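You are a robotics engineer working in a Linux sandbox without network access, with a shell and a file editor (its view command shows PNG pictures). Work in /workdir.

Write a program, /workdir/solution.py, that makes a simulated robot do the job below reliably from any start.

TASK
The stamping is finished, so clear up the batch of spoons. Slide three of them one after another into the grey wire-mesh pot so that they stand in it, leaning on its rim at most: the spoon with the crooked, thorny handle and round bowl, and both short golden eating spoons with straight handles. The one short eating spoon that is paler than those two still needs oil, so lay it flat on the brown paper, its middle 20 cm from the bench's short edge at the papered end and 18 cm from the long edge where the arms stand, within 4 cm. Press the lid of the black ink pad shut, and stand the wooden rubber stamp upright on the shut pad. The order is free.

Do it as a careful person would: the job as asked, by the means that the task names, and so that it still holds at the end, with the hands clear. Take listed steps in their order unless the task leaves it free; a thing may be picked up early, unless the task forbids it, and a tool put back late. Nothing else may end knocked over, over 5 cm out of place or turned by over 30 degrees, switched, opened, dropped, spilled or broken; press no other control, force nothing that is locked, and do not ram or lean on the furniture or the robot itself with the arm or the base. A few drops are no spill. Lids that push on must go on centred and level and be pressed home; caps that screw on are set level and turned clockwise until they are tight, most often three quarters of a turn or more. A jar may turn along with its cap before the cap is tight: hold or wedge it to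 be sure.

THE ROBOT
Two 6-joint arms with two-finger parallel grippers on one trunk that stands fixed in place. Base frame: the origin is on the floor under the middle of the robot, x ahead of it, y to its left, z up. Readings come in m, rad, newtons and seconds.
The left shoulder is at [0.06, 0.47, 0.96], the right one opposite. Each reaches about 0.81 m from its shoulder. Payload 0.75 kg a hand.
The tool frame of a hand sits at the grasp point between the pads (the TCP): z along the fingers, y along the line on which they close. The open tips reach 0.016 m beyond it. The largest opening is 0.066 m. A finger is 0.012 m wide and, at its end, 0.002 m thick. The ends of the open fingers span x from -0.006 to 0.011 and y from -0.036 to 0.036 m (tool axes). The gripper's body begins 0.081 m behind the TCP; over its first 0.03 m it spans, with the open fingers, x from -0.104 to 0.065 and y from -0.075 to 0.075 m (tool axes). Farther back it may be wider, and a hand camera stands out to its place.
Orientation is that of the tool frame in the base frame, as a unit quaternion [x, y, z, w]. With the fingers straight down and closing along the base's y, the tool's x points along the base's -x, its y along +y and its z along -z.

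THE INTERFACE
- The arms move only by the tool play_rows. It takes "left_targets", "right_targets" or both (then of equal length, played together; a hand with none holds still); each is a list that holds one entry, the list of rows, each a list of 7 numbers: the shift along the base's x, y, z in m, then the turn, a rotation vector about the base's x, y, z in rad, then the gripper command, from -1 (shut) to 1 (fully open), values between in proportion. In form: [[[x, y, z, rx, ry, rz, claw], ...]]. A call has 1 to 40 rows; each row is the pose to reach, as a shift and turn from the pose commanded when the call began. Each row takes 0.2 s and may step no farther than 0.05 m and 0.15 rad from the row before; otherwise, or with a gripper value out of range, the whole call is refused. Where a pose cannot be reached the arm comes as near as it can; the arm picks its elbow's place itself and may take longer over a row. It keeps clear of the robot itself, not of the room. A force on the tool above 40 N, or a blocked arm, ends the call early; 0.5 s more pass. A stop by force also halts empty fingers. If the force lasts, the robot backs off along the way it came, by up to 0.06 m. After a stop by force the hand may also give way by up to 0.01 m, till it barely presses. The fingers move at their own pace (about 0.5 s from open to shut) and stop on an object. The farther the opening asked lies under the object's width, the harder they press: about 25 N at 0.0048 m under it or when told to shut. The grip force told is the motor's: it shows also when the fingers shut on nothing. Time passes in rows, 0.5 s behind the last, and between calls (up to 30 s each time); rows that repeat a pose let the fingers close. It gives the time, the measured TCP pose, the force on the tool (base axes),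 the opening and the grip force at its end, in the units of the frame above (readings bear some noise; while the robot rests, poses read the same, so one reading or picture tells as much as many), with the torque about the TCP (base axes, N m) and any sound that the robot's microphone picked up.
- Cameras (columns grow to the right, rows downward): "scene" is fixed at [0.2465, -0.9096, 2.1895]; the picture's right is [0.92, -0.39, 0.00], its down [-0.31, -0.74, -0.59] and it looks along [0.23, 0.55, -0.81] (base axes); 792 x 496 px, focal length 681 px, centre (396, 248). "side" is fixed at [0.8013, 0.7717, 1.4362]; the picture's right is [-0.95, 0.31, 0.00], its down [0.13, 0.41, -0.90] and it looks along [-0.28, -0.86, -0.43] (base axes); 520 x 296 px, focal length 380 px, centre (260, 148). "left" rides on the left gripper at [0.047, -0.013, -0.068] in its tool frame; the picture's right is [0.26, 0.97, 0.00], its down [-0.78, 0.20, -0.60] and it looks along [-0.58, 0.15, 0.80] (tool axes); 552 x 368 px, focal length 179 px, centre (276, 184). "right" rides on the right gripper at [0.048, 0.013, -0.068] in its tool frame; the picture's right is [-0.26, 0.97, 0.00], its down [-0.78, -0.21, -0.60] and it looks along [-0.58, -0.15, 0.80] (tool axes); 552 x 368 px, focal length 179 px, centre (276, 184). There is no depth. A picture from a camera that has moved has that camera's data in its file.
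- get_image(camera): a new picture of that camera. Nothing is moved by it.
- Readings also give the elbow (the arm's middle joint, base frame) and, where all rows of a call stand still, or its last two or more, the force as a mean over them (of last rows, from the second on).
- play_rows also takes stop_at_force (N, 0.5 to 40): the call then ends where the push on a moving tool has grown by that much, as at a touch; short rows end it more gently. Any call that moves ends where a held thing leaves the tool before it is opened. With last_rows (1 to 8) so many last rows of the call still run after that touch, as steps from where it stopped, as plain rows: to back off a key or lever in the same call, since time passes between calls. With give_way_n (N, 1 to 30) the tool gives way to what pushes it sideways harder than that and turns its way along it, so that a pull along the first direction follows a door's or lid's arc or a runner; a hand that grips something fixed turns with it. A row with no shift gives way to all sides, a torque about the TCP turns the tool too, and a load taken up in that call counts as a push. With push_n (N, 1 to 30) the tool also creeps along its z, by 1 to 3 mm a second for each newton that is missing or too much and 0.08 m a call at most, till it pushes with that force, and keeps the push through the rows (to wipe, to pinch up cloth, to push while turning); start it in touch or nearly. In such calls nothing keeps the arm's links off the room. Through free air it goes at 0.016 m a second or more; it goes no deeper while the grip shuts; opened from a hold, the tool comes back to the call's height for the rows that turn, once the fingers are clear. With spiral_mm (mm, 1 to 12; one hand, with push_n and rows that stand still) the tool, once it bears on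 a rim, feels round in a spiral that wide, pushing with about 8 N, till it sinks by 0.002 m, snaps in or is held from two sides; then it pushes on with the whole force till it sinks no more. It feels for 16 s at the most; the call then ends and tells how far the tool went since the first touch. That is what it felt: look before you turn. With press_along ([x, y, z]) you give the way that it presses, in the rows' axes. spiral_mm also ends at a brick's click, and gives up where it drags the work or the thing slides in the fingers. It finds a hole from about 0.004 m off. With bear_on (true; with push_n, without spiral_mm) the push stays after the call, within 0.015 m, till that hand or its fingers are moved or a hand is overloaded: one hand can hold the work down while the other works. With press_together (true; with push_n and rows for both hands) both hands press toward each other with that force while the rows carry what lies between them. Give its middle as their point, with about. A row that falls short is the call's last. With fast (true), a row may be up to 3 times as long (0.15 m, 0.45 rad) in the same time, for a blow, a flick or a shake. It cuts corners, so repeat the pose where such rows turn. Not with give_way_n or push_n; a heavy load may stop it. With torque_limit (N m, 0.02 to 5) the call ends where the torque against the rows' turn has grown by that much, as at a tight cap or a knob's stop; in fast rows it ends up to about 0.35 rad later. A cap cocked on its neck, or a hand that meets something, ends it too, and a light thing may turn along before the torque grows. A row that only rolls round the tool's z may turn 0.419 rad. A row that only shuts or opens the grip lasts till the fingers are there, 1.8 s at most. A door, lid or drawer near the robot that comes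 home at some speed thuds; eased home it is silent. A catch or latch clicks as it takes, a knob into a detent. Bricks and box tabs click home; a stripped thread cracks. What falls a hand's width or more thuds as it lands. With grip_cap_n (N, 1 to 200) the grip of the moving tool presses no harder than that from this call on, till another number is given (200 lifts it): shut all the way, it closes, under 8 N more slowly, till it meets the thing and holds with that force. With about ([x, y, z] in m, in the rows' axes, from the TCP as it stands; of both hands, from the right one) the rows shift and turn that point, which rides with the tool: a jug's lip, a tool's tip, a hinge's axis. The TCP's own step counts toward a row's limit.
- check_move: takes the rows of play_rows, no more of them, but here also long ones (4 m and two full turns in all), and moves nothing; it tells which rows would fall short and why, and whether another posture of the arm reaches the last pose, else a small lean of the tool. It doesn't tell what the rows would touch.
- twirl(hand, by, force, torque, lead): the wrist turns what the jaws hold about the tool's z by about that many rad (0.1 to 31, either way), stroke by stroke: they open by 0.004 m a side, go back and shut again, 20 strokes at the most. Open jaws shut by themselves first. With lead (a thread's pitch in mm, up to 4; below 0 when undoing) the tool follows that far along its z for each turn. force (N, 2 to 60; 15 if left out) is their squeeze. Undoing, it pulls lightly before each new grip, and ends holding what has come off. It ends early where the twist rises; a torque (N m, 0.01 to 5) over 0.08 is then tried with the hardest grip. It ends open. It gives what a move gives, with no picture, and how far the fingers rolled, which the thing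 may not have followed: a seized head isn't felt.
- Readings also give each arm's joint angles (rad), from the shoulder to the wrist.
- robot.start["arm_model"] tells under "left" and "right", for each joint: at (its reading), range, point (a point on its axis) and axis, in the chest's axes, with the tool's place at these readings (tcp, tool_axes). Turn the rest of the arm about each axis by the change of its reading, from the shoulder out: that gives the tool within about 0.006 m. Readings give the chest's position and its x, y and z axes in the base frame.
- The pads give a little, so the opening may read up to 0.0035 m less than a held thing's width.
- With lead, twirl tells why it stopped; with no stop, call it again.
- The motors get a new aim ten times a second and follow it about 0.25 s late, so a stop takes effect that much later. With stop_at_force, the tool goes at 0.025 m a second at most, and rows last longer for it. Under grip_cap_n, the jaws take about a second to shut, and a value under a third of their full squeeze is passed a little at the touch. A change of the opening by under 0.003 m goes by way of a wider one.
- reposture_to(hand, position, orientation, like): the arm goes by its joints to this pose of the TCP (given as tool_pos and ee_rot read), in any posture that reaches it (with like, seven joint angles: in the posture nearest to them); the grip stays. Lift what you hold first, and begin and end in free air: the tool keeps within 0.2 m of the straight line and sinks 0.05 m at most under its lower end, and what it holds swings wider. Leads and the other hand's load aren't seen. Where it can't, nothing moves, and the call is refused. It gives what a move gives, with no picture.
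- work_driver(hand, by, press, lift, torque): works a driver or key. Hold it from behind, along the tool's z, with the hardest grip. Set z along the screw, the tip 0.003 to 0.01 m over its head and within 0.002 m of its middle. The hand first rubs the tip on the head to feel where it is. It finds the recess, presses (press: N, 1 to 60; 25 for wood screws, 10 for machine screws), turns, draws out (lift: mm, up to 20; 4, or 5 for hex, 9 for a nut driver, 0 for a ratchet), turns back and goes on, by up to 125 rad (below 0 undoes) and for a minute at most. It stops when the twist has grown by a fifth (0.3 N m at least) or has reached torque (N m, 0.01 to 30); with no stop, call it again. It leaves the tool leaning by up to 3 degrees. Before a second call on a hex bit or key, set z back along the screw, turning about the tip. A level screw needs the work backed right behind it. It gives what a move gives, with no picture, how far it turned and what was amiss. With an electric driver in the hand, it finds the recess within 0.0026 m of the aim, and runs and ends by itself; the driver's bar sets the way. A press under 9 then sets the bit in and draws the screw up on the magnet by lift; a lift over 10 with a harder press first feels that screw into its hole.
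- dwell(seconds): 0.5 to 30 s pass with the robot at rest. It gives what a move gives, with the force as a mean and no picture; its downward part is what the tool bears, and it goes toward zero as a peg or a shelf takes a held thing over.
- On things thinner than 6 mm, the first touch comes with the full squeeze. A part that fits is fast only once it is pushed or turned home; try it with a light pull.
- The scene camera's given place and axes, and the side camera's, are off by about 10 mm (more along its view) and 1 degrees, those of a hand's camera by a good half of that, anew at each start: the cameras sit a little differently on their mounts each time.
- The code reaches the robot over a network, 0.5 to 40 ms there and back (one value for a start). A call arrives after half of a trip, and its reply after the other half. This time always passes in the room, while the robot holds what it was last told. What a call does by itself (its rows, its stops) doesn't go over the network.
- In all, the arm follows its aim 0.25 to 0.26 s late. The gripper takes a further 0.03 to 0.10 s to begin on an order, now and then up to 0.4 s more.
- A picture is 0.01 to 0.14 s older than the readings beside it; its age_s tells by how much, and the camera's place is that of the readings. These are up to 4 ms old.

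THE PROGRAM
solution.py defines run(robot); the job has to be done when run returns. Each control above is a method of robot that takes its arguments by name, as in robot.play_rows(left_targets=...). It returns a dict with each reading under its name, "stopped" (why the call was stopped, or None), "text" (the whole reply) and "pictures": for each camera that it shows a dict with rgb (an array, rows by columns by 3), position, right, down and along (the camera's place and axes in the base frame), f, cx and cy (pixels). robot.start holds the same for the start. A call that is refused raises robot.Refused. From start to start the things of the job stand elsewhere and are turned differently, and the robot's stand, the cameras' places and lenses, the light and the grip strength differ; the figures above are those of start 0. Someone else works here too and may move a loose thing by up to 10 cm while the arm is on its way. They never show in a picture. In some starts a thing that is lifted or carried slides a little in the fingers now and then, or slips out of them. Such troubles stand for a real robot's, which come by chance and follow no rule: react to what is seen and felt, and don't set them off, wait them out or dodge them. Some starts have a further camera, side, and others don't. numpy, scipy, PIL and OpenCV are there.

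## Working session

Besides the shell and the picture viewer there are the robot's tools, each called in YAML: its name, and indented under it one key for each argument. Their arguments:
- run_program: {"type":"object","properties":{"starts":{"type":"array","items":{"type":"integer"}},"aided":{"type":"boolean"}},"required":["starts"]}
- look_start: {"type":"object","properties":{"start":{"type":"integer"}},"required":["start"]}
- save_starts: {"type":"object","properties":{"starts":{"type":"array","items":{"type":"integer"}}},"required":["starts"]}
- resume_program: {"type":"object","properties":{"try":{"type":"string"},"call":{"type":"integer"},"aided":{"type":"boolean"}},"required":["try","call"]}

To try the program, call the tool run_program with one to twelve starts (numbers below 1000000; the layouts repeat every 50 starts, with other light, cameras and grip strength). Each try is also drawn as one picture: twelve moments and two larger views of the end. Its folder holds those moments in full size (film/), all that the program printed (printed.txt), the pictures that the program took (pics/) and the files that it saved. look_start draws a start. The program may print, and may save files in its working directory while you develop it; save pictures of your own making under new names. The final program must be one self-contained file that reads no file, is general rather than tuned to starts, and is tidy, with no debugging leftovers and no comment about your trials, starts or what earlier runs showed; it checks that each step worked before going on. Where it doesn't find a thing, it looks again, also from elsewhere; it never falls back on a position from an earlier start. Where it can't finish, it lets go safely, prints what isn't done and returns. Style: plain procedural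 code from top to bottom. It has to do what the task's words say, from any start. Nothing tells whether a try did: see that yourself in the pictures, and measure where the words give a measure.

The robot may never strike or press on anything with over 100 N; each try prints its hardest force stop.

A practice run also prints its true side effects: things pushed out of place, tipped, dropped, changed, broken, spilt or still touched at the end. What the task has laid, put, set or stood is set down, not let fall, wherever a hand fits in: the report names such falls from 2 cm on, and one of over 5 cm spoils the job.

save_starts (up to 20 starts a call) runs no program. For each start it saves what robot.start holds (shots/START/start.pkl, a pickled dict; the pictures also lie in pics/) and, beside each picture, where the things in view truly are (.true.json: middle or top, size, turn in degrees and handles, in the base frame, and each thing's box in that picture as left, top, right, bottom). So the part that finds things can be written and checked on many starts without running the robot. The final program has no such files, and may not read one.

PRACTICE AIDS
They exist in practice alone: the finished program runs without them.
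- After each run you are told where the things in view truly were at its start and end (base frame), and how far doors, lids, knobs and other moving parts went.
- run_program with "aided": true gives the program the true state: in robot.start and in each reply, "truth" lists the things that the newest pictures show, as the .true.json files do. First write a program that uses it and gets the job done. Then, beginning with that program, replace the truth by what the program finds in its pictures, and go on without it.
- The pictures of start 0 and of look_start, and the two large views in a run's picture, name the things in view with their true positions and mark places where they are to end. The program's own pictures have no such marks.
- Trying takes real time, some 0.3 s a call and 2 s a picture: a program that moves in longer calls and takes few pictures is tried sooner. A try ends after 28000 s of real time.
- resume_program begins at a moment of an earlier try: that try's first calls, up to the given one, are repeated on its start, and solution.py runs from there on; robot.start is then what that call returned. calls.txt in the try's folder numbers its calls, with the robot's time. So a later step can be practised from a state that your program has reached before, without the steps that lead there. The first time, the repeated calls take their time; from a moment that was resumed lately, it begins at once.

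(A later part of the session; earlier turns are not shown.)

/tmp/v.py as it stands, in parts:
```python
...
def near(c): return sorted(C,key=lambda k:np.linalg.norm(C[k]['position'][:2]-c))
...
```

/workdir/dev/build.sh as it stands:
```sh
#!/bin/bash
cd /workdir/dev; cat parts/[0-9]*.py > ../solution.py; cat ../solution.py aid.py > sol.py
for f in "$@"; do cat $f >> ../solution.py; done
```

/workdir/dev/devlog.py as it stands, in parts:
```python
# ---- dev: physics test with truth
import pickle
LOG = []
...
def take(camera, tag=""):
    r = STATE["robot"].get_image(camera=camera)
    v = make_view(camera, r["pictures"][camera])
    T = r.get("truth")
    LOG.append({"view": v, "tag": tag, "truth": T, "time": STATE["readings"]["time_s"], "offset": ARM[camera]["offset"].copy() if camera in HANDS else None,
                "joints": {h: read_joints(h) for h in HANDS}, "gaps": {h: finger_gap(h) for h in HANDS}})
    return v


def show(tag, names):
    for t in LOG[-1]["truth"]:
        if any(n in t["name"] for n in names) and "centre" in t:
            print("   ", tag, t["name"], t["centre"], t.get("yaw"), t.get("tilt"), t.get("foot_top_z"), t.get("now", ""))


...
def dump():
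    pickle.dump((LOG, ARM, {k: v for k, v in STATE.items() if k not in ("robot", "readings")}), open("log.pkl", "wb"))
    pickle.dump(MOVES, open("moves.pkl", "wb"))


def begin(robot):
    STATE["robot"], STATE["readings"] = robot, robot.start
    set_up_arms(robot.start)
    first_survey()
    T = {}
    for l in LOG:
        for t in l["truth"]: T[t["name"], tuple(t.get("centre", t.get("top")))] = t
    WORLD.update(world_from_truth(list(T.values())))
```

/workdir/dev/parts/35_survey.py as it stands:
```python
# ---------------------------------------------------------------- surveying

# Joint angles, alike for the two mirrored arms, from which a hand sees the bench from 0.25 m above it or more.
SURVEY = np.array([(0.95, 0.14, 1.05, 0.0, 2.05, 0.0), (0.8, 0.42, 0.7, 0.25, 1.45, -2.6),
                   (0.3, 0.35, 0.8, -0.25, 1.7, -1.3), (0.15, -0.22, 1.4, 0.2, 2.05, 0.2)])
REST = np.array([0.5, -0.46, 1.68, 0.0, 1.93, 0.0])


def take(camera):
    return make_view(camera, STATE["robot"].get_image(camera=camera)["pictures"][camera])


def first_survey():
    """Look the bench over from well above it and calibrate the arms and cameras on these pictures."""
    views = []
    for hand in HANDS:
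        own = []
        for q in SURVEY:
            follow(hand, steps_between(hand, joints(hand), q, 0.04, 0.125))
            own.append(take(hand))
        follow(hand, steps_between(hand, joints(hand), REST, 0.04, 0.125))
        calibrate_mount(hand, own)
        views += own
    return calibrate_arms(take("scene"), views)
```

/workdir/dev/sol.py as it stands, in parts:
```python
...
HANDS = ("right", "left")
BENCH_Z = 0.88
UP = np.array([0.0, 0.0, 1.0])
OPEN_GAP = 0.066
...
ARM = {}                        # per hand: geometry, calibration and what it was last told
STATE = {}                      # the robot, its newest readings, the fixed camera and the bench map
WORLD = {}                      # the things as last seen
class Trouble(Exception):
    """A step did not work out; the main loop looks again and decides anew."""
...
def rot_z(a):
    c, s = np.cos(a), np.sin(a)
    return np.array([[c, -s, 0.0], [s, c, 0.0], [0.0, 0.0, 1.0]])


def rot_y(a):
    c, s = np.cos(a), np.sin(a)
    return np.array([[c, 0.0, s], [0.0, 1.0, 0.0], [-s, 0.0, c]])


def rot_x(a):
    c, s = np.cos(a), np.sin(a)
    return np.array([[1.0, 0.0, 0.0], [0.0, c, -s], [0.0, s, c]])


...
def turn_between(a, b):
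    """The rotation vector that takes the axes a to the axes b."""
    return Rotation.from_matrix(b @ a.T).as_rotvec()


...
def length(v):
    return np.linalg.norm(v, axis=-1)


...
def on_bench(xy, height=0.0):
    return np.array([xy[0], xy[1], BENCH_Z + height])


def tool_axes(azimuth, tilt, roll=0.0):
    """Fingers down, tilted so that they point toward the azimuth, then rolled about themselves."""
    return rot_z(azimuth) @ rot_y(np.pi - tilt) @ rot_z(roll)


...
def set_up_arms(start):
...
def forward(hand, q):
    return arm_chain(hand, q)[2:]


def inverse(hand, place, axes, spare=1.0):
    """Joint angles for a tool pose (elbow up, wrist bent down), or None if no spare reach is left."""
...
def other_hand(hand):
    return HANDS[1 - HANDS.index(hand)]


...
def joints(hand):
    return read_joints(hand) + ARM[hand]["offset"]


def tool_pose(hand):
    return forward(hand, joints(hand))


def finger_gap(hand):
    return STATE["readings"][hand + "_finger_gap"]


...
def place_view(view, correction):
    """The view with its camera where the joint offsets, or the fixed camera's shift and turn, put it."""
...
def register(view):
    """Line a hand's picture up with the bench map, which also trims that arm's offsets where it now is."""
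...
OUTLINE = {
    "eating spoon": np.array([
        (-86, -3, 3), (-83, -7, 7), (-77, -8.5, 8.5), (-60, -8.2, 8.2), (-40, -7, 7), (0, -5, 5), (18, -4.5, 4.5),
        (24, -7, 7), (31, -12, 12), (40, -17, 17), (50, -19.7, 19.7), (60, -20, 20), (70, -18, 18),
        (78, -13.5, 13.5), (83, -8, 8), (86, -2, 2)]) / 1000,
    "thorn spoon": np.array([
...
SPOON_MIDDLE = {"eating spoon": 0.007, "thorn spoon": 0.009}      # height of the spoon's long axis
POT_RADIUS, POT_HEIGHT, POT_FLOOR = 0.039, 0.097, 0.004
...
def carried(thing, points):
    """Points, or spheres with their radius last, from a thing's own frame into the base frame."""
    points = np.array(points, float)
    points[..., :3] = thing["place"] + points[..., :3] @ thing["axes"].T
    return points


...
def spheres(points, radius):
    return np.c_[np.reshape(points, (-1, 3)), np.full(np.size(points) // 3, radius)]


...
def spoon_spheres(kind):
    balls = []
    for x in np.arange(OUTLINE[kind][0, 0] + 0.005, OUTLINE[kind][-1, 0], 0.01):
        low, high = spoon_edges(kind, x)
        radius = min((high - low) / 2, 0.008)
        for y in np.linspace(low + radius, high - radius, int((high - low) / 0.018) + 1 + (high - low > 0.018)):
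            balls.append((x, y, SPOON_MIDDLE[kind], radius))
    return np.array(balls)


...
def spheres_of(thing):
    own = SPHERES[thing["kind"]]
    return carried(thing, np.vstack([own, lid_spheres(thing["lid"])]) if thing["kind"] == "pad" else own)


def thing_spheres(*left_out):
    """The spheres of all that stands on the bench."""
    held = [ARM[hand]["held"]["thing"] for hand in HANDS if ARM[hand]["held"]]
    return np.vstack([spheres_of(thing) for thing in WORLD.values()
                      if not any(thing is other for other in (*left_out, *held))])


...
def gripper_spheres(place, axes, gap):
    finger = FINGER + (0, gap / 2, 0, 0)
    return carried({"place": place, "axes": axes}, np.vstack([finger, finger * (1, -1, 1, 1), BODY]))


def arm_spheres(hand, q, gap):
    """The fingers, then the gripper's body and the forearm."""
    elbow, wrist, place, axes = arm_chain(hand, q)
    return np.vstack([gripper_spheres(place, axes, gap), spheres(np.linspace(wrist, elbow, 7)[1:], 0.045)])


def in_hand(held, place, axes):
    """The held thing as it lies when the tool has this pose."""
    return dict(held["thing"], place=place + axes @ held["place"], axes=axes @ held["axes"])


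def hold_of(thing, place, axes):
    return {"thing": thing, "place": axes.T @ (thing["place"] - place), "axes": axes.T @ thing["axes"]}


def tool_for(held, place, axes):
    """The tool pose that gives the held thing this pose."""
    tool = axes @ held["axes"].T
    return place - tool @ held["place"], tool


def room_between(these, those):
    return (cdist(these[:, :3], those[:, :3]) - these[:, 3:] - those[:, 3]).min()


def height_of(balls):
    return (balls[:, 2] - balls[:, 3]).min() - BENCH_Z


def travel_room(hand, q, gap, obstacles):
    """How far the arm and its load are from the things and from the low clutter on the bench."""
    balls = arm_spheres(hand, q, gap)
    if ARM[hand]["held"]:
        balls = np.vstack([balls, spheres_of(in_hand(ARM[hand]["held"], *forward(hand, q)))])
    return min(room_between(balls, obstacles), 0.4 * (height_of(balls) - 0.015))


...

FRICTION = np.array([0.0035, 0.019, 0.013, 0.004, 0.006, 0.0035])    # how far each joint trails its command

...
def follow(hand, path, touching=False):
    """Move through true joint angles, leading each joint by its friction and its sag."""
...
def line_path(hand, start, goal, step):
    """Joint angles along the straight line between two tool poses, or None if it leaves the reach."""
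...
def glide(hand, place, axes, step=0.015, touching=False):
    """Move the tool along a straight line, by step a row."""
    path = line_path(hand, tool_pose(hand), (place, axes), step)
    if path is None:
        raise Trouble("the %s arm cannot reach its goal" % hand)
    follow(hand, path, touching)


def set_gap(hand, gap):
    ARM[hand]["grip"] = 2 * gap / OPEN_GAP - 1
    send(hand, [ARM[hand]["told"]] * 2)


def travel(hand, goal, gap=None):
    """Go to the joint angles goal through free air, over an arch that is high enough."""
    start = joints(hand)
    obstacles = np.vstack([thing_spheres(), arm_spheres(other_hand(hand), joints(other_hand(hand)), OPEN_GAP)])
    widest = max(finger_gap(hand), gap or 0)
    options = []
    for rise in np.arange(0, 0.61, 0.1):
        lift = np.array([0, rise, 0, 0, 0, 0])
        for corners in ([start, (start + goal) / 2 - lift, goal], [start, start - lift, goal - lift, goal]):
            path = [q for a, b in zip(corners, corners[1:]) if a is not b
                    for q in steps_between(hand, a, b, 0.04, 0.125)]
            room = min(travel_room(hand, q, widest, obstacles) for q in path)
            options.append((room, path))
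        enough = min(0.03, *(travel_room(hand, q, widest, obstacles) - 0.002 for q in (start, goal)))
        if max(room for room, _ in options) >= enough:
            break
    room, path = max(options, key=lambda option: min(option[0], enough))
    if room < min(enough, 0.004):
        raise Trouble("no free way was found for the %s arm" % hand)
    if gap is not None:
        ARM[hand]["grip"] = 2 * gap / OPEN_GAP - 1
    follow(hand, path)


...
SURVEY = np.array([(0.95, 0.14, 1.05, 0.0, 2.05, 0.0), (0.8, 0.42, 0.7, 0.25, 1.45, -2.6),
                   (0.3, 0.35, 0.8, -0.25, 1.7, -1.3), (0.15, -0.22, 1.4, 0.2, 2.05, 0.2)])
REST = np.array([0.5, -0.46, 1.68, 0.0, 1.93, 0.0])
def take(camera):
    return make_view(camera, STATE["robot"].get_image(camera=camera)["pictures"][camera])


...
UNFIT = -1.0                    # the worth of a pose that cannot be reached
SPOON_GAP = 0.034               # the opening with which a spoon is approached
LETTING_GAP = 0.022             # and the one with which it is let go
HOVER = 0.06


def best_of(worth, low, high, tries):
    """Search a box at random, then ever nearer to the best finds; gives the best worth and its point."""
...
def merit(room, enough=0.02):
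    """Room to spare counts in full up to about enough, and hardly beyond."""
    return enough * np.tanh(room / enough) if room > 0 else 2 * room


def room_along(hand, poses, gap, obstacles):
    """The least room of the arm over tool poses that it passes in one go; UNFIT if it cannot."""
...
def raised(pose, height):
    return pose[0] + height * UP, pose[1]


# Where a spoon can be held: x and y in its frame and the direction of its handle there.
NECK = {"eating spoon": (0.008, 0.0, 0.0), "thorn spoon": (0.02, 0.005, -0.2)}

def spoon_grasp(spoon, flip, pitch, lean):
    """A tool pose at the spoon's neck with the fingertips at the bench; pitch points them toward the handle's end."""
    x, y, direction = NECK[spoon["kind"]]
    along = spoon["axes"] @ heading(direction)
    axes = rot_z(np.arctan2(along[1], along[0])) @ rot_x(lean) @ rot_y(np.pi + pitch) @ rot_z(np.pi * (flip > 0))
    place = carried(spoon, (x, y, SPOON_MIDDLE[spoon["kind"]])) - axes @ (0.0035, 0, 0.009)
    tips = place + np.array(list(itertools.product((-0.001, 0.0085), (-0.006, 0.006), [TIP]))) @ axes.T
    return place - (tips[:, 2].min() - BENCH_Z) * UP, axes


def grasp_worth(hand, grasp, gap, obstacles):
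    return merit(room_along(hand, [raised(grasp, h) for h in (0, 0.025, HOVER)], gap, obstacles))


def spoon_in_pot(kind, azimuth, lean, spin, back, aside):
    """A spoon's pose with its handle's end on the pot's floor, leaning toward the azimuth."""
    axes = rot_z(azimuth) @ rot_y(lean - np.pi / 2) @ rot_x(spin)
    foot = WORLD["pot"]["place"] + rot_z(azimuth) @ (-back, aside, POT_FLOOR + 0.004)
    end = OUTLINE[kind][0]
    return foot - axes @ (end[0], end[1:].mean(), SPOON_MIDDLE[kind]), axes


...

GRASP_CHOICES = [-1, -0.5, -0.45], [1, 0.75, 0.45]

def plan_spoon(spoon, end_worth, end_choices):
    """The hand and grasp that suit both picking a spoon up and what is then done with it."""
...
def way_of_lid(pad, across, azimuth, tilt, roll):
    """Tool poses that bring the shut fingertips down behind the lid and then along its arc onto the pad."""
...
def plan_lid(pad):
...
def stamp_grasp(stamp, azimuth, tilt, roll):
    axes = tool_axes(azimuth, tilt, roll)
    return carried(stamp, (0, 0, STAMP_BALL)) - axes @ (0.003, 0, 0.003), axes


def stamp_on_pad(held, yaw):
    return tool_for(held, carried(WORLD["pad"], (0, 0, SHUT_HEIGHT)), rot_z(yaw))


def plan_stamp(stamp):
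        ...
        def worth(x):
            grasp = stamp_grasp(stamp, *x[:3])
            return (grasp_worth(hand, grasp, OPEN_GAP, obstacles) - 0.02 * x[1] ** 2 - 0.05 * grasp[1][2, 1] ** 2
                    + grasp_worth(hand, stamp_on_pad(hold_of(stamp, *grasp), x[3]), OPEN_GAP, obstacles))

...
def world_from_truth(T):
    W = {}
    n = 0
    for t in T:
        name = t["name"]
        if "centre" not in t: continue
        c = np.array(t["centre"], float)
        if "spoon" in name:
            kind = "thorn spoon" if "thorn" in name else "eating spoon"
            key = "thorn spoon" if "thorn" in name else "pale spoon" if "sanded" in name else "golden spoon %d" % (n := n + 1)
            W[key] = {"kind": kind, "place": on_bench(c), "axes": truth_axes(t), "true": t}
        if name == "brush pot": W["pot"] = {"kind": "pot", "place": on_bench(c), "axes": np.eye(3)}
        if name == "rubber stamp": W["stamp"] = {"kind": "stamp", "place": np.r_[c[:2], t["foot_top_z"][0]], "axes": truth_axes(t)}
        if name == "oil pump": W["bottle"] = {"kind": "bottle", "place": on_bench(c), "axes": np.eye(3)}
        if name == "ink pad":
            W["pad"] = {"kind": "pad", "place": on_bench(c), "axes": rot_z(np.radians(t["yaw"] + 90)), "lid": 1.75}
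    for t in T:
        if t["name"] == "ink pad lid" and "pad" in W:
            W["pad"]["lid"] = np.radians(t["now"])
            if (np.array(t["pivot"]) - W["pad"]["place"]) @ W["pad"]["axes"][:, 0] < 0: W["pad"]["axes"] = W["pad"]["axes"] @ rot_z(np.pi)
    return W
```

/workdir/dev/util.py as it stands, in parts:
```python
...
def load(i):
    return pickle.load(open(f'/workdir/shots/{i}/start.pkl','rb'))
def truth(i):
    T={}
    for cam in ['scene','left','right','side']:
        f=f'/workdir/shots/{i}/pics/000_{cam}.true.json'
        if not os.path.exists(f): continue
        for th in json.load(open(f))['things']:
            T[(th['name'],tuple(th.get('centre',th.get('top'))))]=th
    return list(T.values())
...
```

View /tmp/a.png

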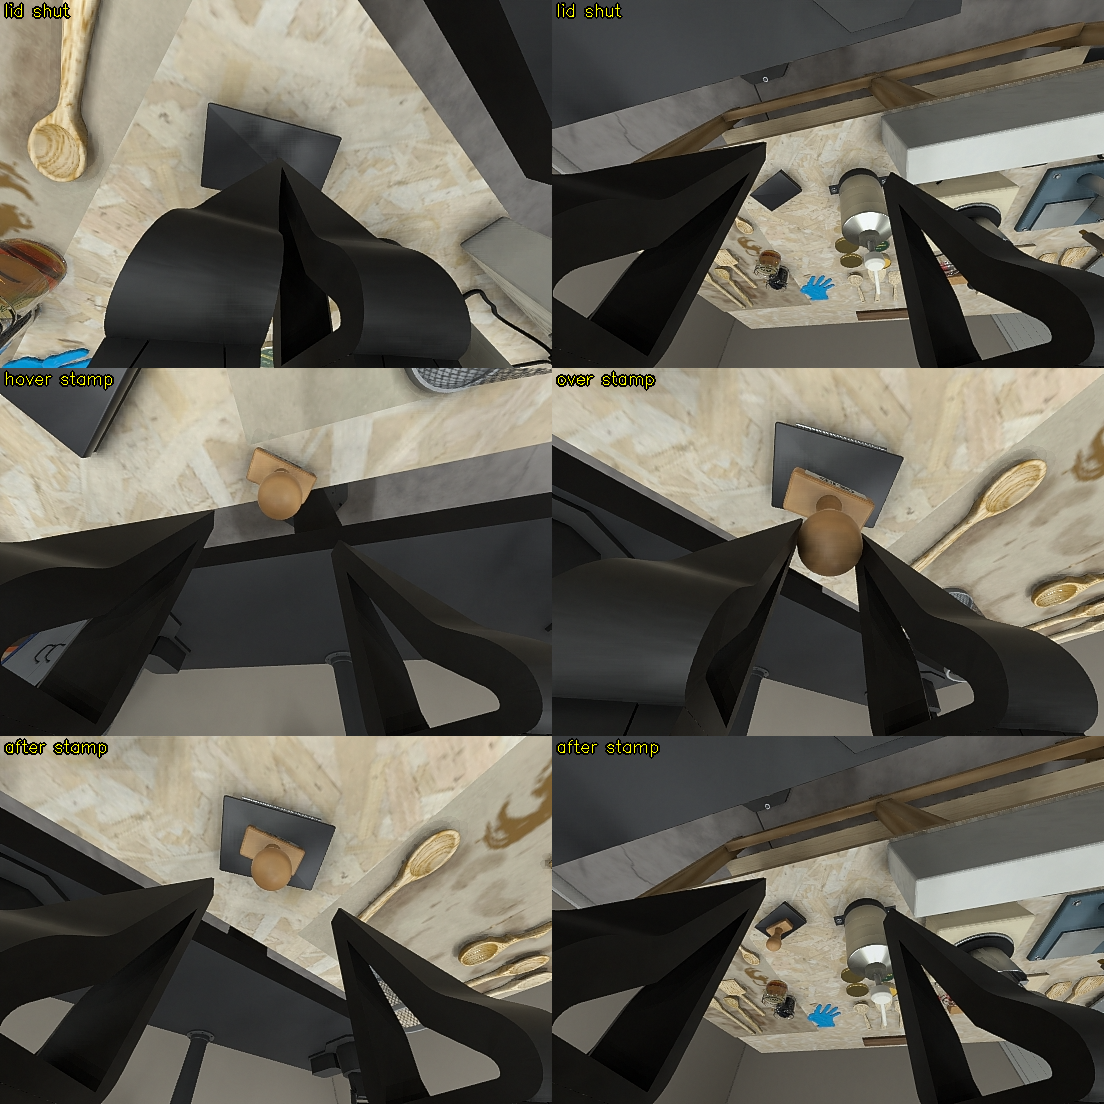

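```bash
cd /workdir/dev; python - <<'EOF'
s=open('parts/25_shapes.py').read()
s=s.replace('''def room_between(these, those):
    return (cdist(these[:, :3], those[:, :3]) - these[:, 3:] - those[:, 3]).min()
''','''def near(these, those, reach):
    """Those of the first spheres that come within reach of the box round the second."""
    low, high = (those[:, :3] - those[:, 3:]).min(0), (those[:, :3] + those[:, 3:]).max(0)
    return these[np.maximum(low - these[:, :3], these[:, :3] - high).max(1) < these[:, 3] + reach]


def room_between(these, those, most=0.05):
    those = near(those, these, most)
    these = near(these, those, most) if len(those) else those
    return min(most, (cdist(these[:, :3], those[:, :3]) - these[:, 3:] - those[:, 3]).min(initial=most))
''')
s=s.replace('''        radius = min((high - low) / 2, 0.008)
        for y in np.linspace(low + radius, high - radius, int((high - low) / 0.018) + 1 + (high - low > 0.018)):
            balls.append((x, y, SPOON_MIDDLE[kind], radius))
''','''        spare = max((high - low) / 2 - 0.007, 0)
        for y in np.linspace(-spare, spare, int(spare / 0.007 + 1.75)) if spare > 0.002 else [0]:
            balls.append((x, (low + high) / 2 + y, SPOON_MIDDLE[kind], 0.007))
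''')
open('parts/25_shapes.py','w').write(s)

s=open('parts/30_move.py').read()
s=s.replace("[0.0035, 0.019, 0.013, 0.004, 0.006, 0.0035]","[0.0025, 0.018, 0.01, 0.004, 0.005, 0.003]")
s=s.replace("    follow(hand, path)\n","    follow(hand, path + [goal] * 2)\n")
s=s.replace('''def set_gap(''','''def lower(hand, place, axes):
    """Come down to a tool pose in ever shorter moves, so that the joints' play is taken up before the last."""
    for height in (0.025, 0.009):
        glide(hand, place + height * UP, axes)
    for _ in range(3):
        glide(hand, place, axes, 0.005)
        miss = tool_pose(hand)[0] - place
        if abs(miss[2]) < 0.0018 and length(miss) < 0.004:
            break


def set_gap(''')
s=s.replace('''def travel(hand, goal, gap=None):
    """Go to the joint angles goal through free air, over an arch that is high enough."""
''','''def travel(hand, goal, gap=None):
    """Go to the joint angles goal through free air, over an arch that is high enough."""
    if goal is None:
        raise Trouble("the %s arm cannot reach its goal" % hand)
''')
s=s.replace("    obstacles = np.vstack([thing_spheres(), arm_spheres(other_hand(hand), joints(other_hand(hand)), OPEN_GAP)])\n","    obstacles = np.vstack([thing_spheres(), hand_spheres(other_hand(hand))])\n")
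s=s.replace('''def travel(hand''','''def hand_spheres(hand):
    """The spheres of an arm and its load where they now are."""
    return loaded_spheres(hand, joints(hand), finger_gap(hand))


def travel(hand''')
open('parts/30_move.py','w').write(s)

s=open('parts/25_shapes.py').read()
a=s.index('def travel_room')
s=s[:a]+'''def loaded_spheres(hand, q, gap):
    held = ARM[hand]["held"]
    return np.vstack([arm_spheres(hand, q, gap)] + ([spheres_of(in_hand(held, *forward(hand, q)))] if held else []))


def travel_room(hand, q, gap, obstacles):
    """How far the arm and its load are from the things and from the low clutter on the bench."""
    balls = loaded_spheres(hand, q, gap)
    return min(room_between(balls, obstacles), 0.4 * (height_of(balls) - 0.015))


'''
open('parts/25_shapes.py','w').write(s)

s=open('parts/50_plan.py').read()
s=s.replace('''SPOON_GAP = 0.034               # the opening with which a spoon is approached
LETTING_GAP = 0.022             # and the one with which it is let go
HOVER = 0.06
''','''SPOON_GAP = 0.042               # the opening with which a spoon is approached
HOVER = 0.07
''')
s=s.replace('''NECK = {"eating spoon": (0.008, 0.0, 0.0), "thorn spoon": (0.02, 0.005, -0.2)}''','''NECK = {"eating spoon": (0.02, 0.0, 0.0), "thorn spoon": (0.02, 0.005, -0.2)}
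LETTING_GAP = {"eating spoon": 0.033, "thorn spoon": 0.026}''')
s=s.replace("with the fingertips at the bench;","with the fingertips just off the bench;")
s=s.replace("    return place - (tips[:, 2].min() - BENCH_Z) * UP, axes\n","    return place + (spoon[\"place\"][2] + 0.003 + 0.008 * abs(np.sin(lean)) - tips[:, 2].min()) * UP, axes\n")
a=s.index('def spoon_in_pot'); b=s.index('GRASP_CHOICES =')
s=s[:a]+'''def spoon_in_pot(kind, azimuth, lean, spin, out, aside, lift=0.0):
    """The pose of a spoon that leans toward the azimuth; its handle's end is out and aside from the pot's middle."""
    axes = rot_z(azimuth) @ rot_y(lean - np.pi / 2) @ rot_x(spin)
    foot = WORLD["pot"]["place"] + rot_z(azimuth) @ (out, aside, POT_FLOOR + lift)
    end = OUTLINE[kind][0]
    return foot - axes @ (end[0], end[1:].mean(), SPOON_MIDDLE[kind]), axes


def lean_on_rim(out, aside):
    return np.arctan2(np.sqrt(max((POT_RADIUS - 0.005) ** 2 - aside ** 2, 0)) - out, POT_HEIGHT - POT_FLOOR)


def way_into_pot(held, azimuth, lean, spin, out, aside, lift):
    """Tool poses from above the pot down to where the spoon is let go."""
    way = []
    for share in (1.0, 0.75, 0.5, 0.25, 0.0):
        foot = np.array([out, aside]) * (1 - 0.6 * share)
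        height = lift + share * (POT_HEIGHT + 0.015 - lift)
        way.append(tool_for(held, *spoon_in_pot(held["thing"]["kind"], azimuth, lean, spin, *foot, height)))
    return way


def backed_off(pose):
    return pose[0] - 0.045 * pose[1][:, 2] + 0.015 * UP, pose[1]


POT_CHOICES = [-np.pi, 0.13, -1.1, -0.015, -0.016, 0.003], [np.pi, 0.4, 1.1, 0.018, 0.016, 0.014]


def pot_worth(hand, held, choice, obstacles):
    """Besides room, this favours a spoon set down near the wall and leaning away, so that the next can follow."""
    azimuth, lean, spin, out, _, lift = choice
    way = way_into_pot(held, *choice)
    room = room_along(hand, way[::2] + [backed_off(way[-1])], LETTING_GAP[held["thing"]["kind"]], obstacles)
    if room == UNFIT:
        return UNFIT
    spoon = np.array([spheres_of(in_hand(held, *pose)) for pose in way])
    entering = room_between(spoon[:3].reshape(-1, 4), obstacles)
    inside = room_between(spoon[3:].reshape(-1, 4), obstacles)
    return (1.5 * merit(room, 0.012) + merit(entering) + merit(inside, 0.006) + 0.35 * out - 0.4 * lift
            + 0.005 * np.cos(azimuth) - 0.003 * spin ** 2 + 0.02 * min(lean, 0.2))


def spoon_laid(held, spot, yaw, dx, dy):
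    """The tool pose that lays the held spoon flat near a spot."""
    return tool_for(held, on_bench(spot + (dx, dy), 0.001), rot_z(yaw))


def lay_choices(leeway):
    return [-np.pi, -leeway, -leeway], [np.pi, leeway, leeway]


def lay_worth(spot):
    def worth(hand, held, choice, obstacles):
        pose = spoon_laid(held, spot, *choice)
        free = room_between(spheres_of(in_hand(held, *pose)), np.vstack([obstacles, STATE["clutter"]]))
        return grasp_worth(hand, pose, SPOON_GAP, obstacles) + 1.5 * merit(free) - 0.4 * length(choice[1:])
    return worth


'''+s[b:]
s=s.replace("2400)","1500)")
s=s.replace('''    return merit(room_along(hand, [raised(grasp, h) for h in (0, 0.025, HOVER)], gap, obstacles))''','''    return merit(room_along(hand, [raised(grasp, h) for h in (0, 0.03, HOVER)], gap, obstacles))''')
s=s.replace("            return (grasp_worth(hand, grasp, OPEN_GAP, obstacles) - 0.02 * x[1] ** 2 - 0.05 * grasp[1][2, 1] ** 2\n","            closing = grasp[1][:, 1]\n            return (grasp_worth(hand, grasp, OPEN_GAP, obstacles) - 0.02 * x[1] ** 2 - 0.05 * closing[2] ** 2\n                    - 0.004 * (closing @ stamp[\"axes\"][:, 0]) ** 2\n")
s+='''SIGHT = np.array([-np.sin(0.25), 0.0, np.cos(0.25)])     # the line of sight, in tool axes, that is clearest of the fingers


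def viewpoint(hand, target, steep, distance, busy=()):
    """Joint angles from which the hand sees the target from about this elevation and distance, clear of busy spheres."""
    others = np.vstack([hand_spheres(other_hand(hand)), *busy]) + (0, 0, 0, 0.02)
    obstacles = np.vstack([thing_spheres(), others])
    blocking = others[length(others[:, :3] - target) > 0.1]

    def pose(x):
        axes = tool_axes(*x[:3])
        return target - x[3] * axes @ SIGHT - axes @ ARM[hand]["mount"][0], axes

    def worth(x):
        place, axes = pose(x)
        q = inverse(hand, place, axes)
        if q is None:
            return UNFIT
        sight = axes @ SIGHT
        line = spheres(target - np.linspace(0.05, x[3], 12)[:, None] * sight, 0.02)
        return (3 * merit(travel_room(hand, q, OPEN_GAP, obstacles)) + 0.5 * merit(room_between(line, blocking))
                - 0.1 * abs(x[3] - distance) - 0.05 * (np.arcsin(-sight[2]) - steep) ** 2
                - 0.002 * abs(q - joints(hand)).max())

    value, x = best_of(worth, [-np.pi, 0, -np.pi, distance], [np.pi, 1.3, np.pi, 0.7], 480)
    return inverse(hand, *pose(x)) if value > -0.02 else None


'''
open('parts/50_plan.py','w').write(s)
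EOF
cat > parts/60_steps.py <<'EOF'
# ---------------------------------------------------------------- the steps of the job

def rest(*hands):
    for hand in hands:
        if abs(joints(hand) - REST).max() > 0.1:
            travel(hand, REST, None if ARM[hand]["held"] else OPEN_GAP)


def worthwhile(plan, what):
    if plan[0] < -0.01:
        raise Trouble("no way was found to " + what)
    return plan[1:]


def approach(hand, thing, pose_for, gap):
    """Hover over the pose that the thing calls for, look at it again and give that pose anew."""
    rest(other_hand(hand))
    travel(hand, inverse(hand, *raised(pose_for(thing), HOVER), 0.0), gap)
    before = pose_for(thing)
    refind(thing, [look(hand)])
    pose = pose_for(thing)
    if length(pose[0] - before[0]) > 0.015 or length(turn_between(before[1], pose[1])) > 0.2:
        raise Trouble("the %s is no longer where it was" % thing["name"])
    return pose


def check_hold(hand):
    if finger_gap(hand) < 0.003:
        name = ARM[hand]["held"]["thing"]["name"]
        ARM[hand]["held"] = None
        raise Trouble("the %s is not in the %s hand" % (name, hand))


def pick_up(hand, thing, grasp_for, gap):
    grasp = approach(hand, thing, grasp_for, gap)
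    lower(hand, *grasp)
    set_gap(hand, 0)
    ARM[hand]["held"] = hold_of(thing, *tool_pose(hand))
    check_hold(hand)
    glide(hand, *raised(grasp, 0.045))
    check_hold(hand)


def let_go(hand, gap):
    held = ARM[hand]["held"]
    held["thing"].update(in_hand(held, *tool_pose(hand)))
    ARM[hand]["held"] = None
    set_gap(hand, gap)


def shut_lid():
    pad = WORLD["pad"]
    hand, choice = worthwhile(plan_lid(pad), "get behind the lid")
    approach(hand, pad, lambda _: raised(way_of_lid(pad, *choice)[0], -0.04), OPEN_GAP / 2)
    way = way_of_lid(pad, *choice)
    ARM[hand]["grip"] = -1.0
    glide(hand, *way[0])
    glide(hand, *way[1])
    follow(hand, [q for a, b in zip(way[1:], way[2:]) for q in line_path(hand, a, b, 0.007) or []], touching=True)
    glide(hand, *raised(way[-1], -0.005), 0.003, touching=True)
    stands_over = (tool_pose(hand)[0] - way[-1][0])[2]
    ARM[hand]["grip"] = 0.0
    glide(hand, *raised(way[-1], HOVER))
    pad["lid"] = 0.0
    refind(pad, [look(hand)])
    if pad["lid"] > 0.1 or stands_over > 0.012:
        raise Trouble("the lid has not shut")


def slide_into_pot(hand):
    """Bring the held spoon over the pot, have the other hand check both, and lower it in."""
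    held, pot = ARM[hand]["held"], WORLD["pot"]
    spoon, watcher = held["thing"], other_hand(hand)
    choice = None
    for _ in range(5):
        obstacles = thing_spheres()
        if choice is None:
            value, choice = best_of(lambda x: pot_worth(hand, held, x, obstacles), *POT_CHOICES, 900)
            worthwhile((value, choice), "get the %s into the pot" % spoon["name"])
        way = way_into_pot(held, *choice)
        travel(hand, inverse(hand, *raised(way[0], 0.01), 0.0))
        glide(hand, *way[0])
        check_hold(hand)
        busy = [gripper_spheres(*pose, OPEN_GAP) for pose in way + [backed_off(way[-1])]]
        travel(watcher, viewpoint(watcher, pot["place"] + 0.11 * UP, 0.6, 0.28, busy), OPEN_GAP)
        views = [look(watcher), look("scene")]
        refind(pot, views)
        refind_held(hand, views)
        before, way = way, way_into_pot(held, *choice)
        if length(way[0][0] - before[0][0]) < 0.012 and length(turn_between(way[0][1], before[0][1])) < 0.1:
            break
        choice = None
        rest(watcher)
    else:
        raise Trouble("the %s could not be lined up with the pot" % spoon["name"])

    glide(hand, *way[0])
    for pose in way[1:]:
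        glide(hand, *pose, 0.01, touching=True)
        if (tool_pose(hand)[0] - pose[0])[2] > 0.007:
            break
    above_floor = (tool_pose(hand)[0] - way[-1][0])[2]
    if above_floor > 0.035:
        glide(hand, *way[0])
        raise Trouble("the %s caught on something in the pot" % spoon["name"])
    let_go(hand, LETTING_GAP[spoon["kind"]])
    azimuth, _, spin, out, aside, _ = choice
    spoon["place"], spoon["axes"] = spoon_in_pot(spoon["kind"], azimuth, lean_on_rim(out, aside), spin, out, aside)
    glide(hand, *backed_off(tool_pose(hand)))
    views = [look(watcher)]
    rest(watcher)
    travel(hand, viewpoint(hand, pot["place"] + 0.05 * UP, np.pi / 2, 0.25), OPEN_GAP)
    views += [look(hand), look("scene")]
    refind(pot, views)
    refind_in_pot(spoon, views)


def pot_spoon(spoon):
    hand, choice = worthwhile(plan_spoon(spoon, pot_worth, POT_CHOICES), "take the %s to the pot" % spoon["name"])
    pick_up(hand, spoon, lambda _: spoon_grasp(spoon, *choice[:3]), SPOON_GAP)
    slide_into_pot(hand)


def lay_down(hand, spot, leeway):
    held, obstacles, worth = ARM[hand]["held"], thing_spheres(), lay_worth(spot)
    value, choice = best_of(lambda x: worth(hand, held, x, obstacles), *lay_choices(leeway), 480)
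    worthwhile((value, choice), "lay the %s down" % held["thing"]["name"])
    pose = spoon_laid(held, spot, *choice)
    travel(hand, inverse(hand, *raised(pose, 0.045), 0.0))
    check_hold(hand)
    look(hand)
    lower(hand, *pose)
    let_go(hand, SPOON_GAP)
    glide(hand, *raised(pose, HOVER))
    held["thing"]["place"][2] = BENCH_Z
    refind(held["thing"], [look(hand)])


def lay_pale_spoon():
    spoon, spot = WORLD["pale spoon"], STATE["oiling spot"]
    hand, choice = worthwhile(plan_spoon(spoon, lay_worth(spot), lay_choices(0.015)), "move the pale spoon")
    pick_up(hand, spoon, lambda _: spoon_grasp(spoon, *choice[:3]), SPOON_GAP)
    lay_down(hand, spot, 0.015)


def stand_stamp():
    stamp, pad = WORLD["stamp"], WORLD["pad"]
    hand, choice = worthwhile(plan_stamp(stamp), "move the stamp")
    pick_up(hand, stamp, lambda _: stamp_grasp(stamp, *choice[:3]), OPEN_GAP)
    held = ARM[hand]["held"]
    travel(hand, inverse(hand, *raised(stamp_on_pad(held, choice[3]), 0.04), 0.0))
    check_hold(hand)
    views = [look(hand)]
    refind_held(hand, views)
    refind(pad, views)
    pose = stamp_on_pad(held, choice[3])
    lower(hand, *raised(pose, 0.005))
    glide(hand, *raised(pose, -0.002), 0.004, touching=True)
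    let_go(hand, OPEN_GAP)
    glide(hand, *raised(pose, HOVER))
    views = [look(hand)]
    refind(pad, views)
    refind(stamp, views)


EOF
cat >> parts/35_survey.py <<'EOF'
def look(camera):
    """A new picture with its camera's calibrated pose."""
    view = take(camera)
    return register(view) if camera in HANDS else place_view(view, STATE["scene fix"])


EOF
python - <<'EOF'
s=open('devlog.py').read()
s=s.replace('''"gaps": {h: finger_gap(h) for h in HANDS}})''','''"gaps": {h: finger_gap(h) for h in HANDS},
                "offsets": {h: ARM[h]["offset"].copy() for h in HANDS}, "world": copy.deepcopy(WORLD), "held": {h: copy.deepcopy(ARM[h]["held"]) for h in HANDS},
                "stack": [f.name for f in traceback.extract_stack()][-6:-1]})''').replace("import pickle","import pickle, copy, traceback, time")
s=s.replace("    WORLD.update(world_from_truth(list(T.values())))\n","    WORLD.update(world_from_truth(list(T.values())))\n    STATE['clutter'] = np.zeros((0, 4))\n    STATE['oiling spot'] = np.array([t for t in T.values() if t['name'].startswith('paper')][0]['top'][:2]) + (-0.26, -0.04)\n")
open('devlog.py','w').write(s)
s=open('aid.py').read()
s=s.replace("    return W\n","    for k in W: W[k]['name'] = k\n    return W\n")
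open('aid.py','w').write(s)
EOF
cat > aided1.py <<'EOF'
NAMES = {"thorn spoon": "round thorn spoon", "pale spoon": "sanded eating spoon", "golden spoon 1": "finished eating spoon", "golden spoon 2": "finished eating spoon", "pot": "brush pot", "pad": "ink pad", "stamp": "rubber stamp"}


def true_of(thing, n):
    c = [t for l in LOG[-n:] for t in l["truth"] if t["name"] == NAMES[thing["name"]] and "centre" in t]
    mid = carried(thing, (0, 0, 0.007 if "spoon" in thing["name"] else 0.039))
    return min(c, key=lambda t: length(t["centre"] - mid), default=None), mid


def refind(thing, views):
    t, mid = true_of(thing, len(views))
    if t is None: print("  unseen", thing["name"]); return
    W = world_from_truth([t] + [u for l in LOG[-len(views):] for u in l["truth"] if u["name"] == "ink pad lid"])
    new = list(W.values())[0]
    d = new["place"] - thing["place"]
    if length(d[:2]) > 0.004 or t.get("tilt"): print("  t=%.0f moved" % LOG[-1]["time"], thing["name"], (d * 1000).round(), "yaw", t["yaw"], "tilt", t["tilt"], LOG[-1]["stack"])
    if thing["name"] == "pot":
        for s in WORLD.values():
            if "spoon" in s["name"] and s["axes"][2, 0] > 0.5: s["place"] = s["place"] + d
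    thing.update({k: new[k] for k in ("place", "axes", "lid") if k in new})


def refind_held(hand, views):
    now = in_hand(ARM[hand]["held"], *tool_pose(hand))
    t, mid = true_of(now, len(views))
    if t: print("  held", now["name"], hand, "off", ((t["centre"] - mid) * 1000).round(), "tilt", t["tilt"], "believed", np.degrees(np.arccos(now["axes"][2, 2])).round(), "gap", finger_gap(hand))


def refind_in_pot(spoon, views):
    t, mid = true_of(spoon, len(views))
    pot, _ = true_of(WORLD["pot"], len(views))
    if t: print("  potted", spoon["name"], "off", ((t["centre"] - mid) * 1000).round(), "rel", ((t["centre"] - WORLD["pot"]["place"]) * 1000).round(), "tilt", t["tilt"], "pot yaw", pot and pot["yaw"])


def retruth():
    rest(*HANDS)
    n = len(LOG)
    for hand in HANDS:
        travel(hand, SURVEY[0], OPEN_GAP); look(hand); rest(hand)
    views = [look("scene")] * 3
    for thing in WORLD.values():
        if thing["name"] in NAMES and not thing.get("done"): refind(thing, views)


def run(robot):
    try:
        begin(robot)
        steps = [("pad", shut_lid)] + [(k, lambda k=k: pot_spoon(WORLD[k])) for k in ("thorn spoon", "golden spoon 1", "golden spoon 2")] + [("pale spoon", lay_pale_spoon), ("stamp", stand_stamp)]
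        for key, step in steps:
            for attempt in range(3):
                try:
                    step(); WORLD[key]["done"] = "spoon" in key
                    break
                except Trouble as e:
                    print("TROUBLE t=%.0f" % STATE["readings"]["time_s"], key, e)
                    look("scene"); show("then", [NAMES[key]])
                    for hand in HANDS:
                        if ARM[hand]["held"] and finger_gap(hand) < 0.003: ARM[hand]["held"] = None
                        if ARM[hand]["held"]: raise
                    retruth()
        rest(*HANDS)
        for hand in HANDS:
            for q in SURVEY[[0, 1]]: travel(hand, q, OPEN_GAP); look(hand)
            rest(hand)
        look("scene")
    except Trouble as e:
        print("GAVE UP", e)
    finally:
        dump()
    print(" " * 1500)
EOF
./build.sh aid.py devlog.py aided1.py
cat > t_plan.py <<'EOF'
from util import *
import sol as S, time, sys
for s in map(int,sys.argv[1:]):
    st=load(s); S.STATE['readings']=st; S.set_up_arms(st)
    S.WORLD.clear(); S.WORLD.update(S.world_from_truth(truth(s))); S.WORLD['pad']['lid']=0
    for k in('thorn spoon','golden spoon 1','golden spoon 2'):
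        if k not in S.WORLD: print('missing',k); continue
        t0=time.time(); sp=S.WORLD[k]
        v,h,x=S.plan_spoon(sp,S.pot_worth,S.POT_CHOICES)
        g=S.spoon_grasp(sp,*x[:3]); ob=S.thing_spheres(sp); held=S.hold_of(sp,*g); way=S.way_into_pot(held,*x[3:])
        B=np.array([S.spheres_of(S.in_hand(held,*p)) for p in way])
        print(s,k[:6],h[0],'%.3f'%v,np.degrees(x[1:6]).round(),(x[6:]*1000).round(),'flip',int(x[0]>0),'rooms',np.round(1000*np.array([S.room_along(h,[g],S.SPOON_GAP,ob),S.room_along(h,way,S.LETTING_GAP[sp['kind']],ob),S.room_between(B[:3].reshape(-1,4),ob),S.room_between(B[3:].reshape(-1,4),ob)])),'%.1fs'%(time.time()-t0))
        sp['place'],sp['axes']=S.spoon_in_pot(sp['kind'],x[3],S.lean_on_rim(*x[6:8]),x[5],*x[6:8])
EOF
python t_plan.py 0 3 6 9 20 2
```

```text
0 thorn  r 0.071 [ 18.  -0.   5.  13. -14.] [-5.  6.  5.] flip 1 rooms [27. 29. 26. 13.] 5.1s
0 golden l 0.055 [  1. -16. -17.  12.  16.] [ -6. -16.  14.] flip 0 rooms [26. 17. 14.  5.] 5.1s
0 golden r 0.055 [ 17.  -5.  61.   9. -23.] [ 9. 16.  9.] flip 1 rooms [21. 14. 13.  2.] 5.9s
3 thorn  r 0.060 [ 16. -19.  78.  10. -36.] [ 4. 10.  4.] flip 1 rooms [23. 26. 23.  9.] 3.5s
3 golden l 0.056 [ 12. -13. -12.  11.  40.] [  8. -11.  13.] flip 0 rooms [23. 18. 16.  4.] 5.0s
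3 golden r 0.045 [  8.   8.  36.   8. -16.] [-15.  -0.  13.] flip 0 rooms [16. 16. 13.  3.] 4.9s
6 thorn  r 0.061 [ 25. -17.  43.   9. -18.] [ 5. 11. 10.] flip 1 rooms [22. 35. 22. 12.] 2.9s
6 golden l 0.044 [-11. -12.  65.  19. -43.] [-12.  15.   4.] flip 0 rooms [27.  3. 16.  6.] 3.4s
6 golden r 0.056 [ -3.  -1. -16.   9.  17.] [  1. -10.  14.] flip 0 rooms [20. 13. 15.  5.] 4.6s
9 thorn  l 0.063 [ 21. -19.  14.   8. -15.] [12.  2.  3.] flip 1 rooms [23. 29. 18.  6.] 3.7s
9 golden l 0.065 [ 10.  -1. -21.  11.  14.] [ -4. -15.  14.] flip 1 rooms [30. 18. 19. 11.] 7.0s
9 golden r 0.061 [ 16.  -6.  53.   8. -31.] [ 2. 14. 11.] flip 1 rooms [26. 16. 18. 11.] 10.8s
20 thorn  r 0.063 [ 14. -18.  54.  10. -19.] [4. 9. 5.] flip 0 rooms [22. 29. 23. 10.] 3.8s
20 golden l 0.041 [ 15. -20.  17.  12.  15.] [  9. -16.  13.] flip 0 rooms [22. 13. 13.  0.] 4.9s
20 golden r 0.058 [  2.  -2. -13.  10.  21.] [ -9. -14.  14.] flip 0 rooms [20. 16. 19. 10.] 4.4s
2 thorn  r 0.072 [16. -1.  6.  9.  6.] [ 5. 11.  3.] flip 1 rooms [28. 23. 21.  9.] 5.2s
2 golden l 0.053 [  6.  17. -25.  17.  -4.] [-13. -11.   9.] flip 1 rooms [25. 11. 18. 11.] 5.2s
2 golden r 0.057 [  6. -12.  40.  11. -13.] [-1. 16. 12.] flip 0 rooms [23. 15. 16.  5.] 4.2s
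```

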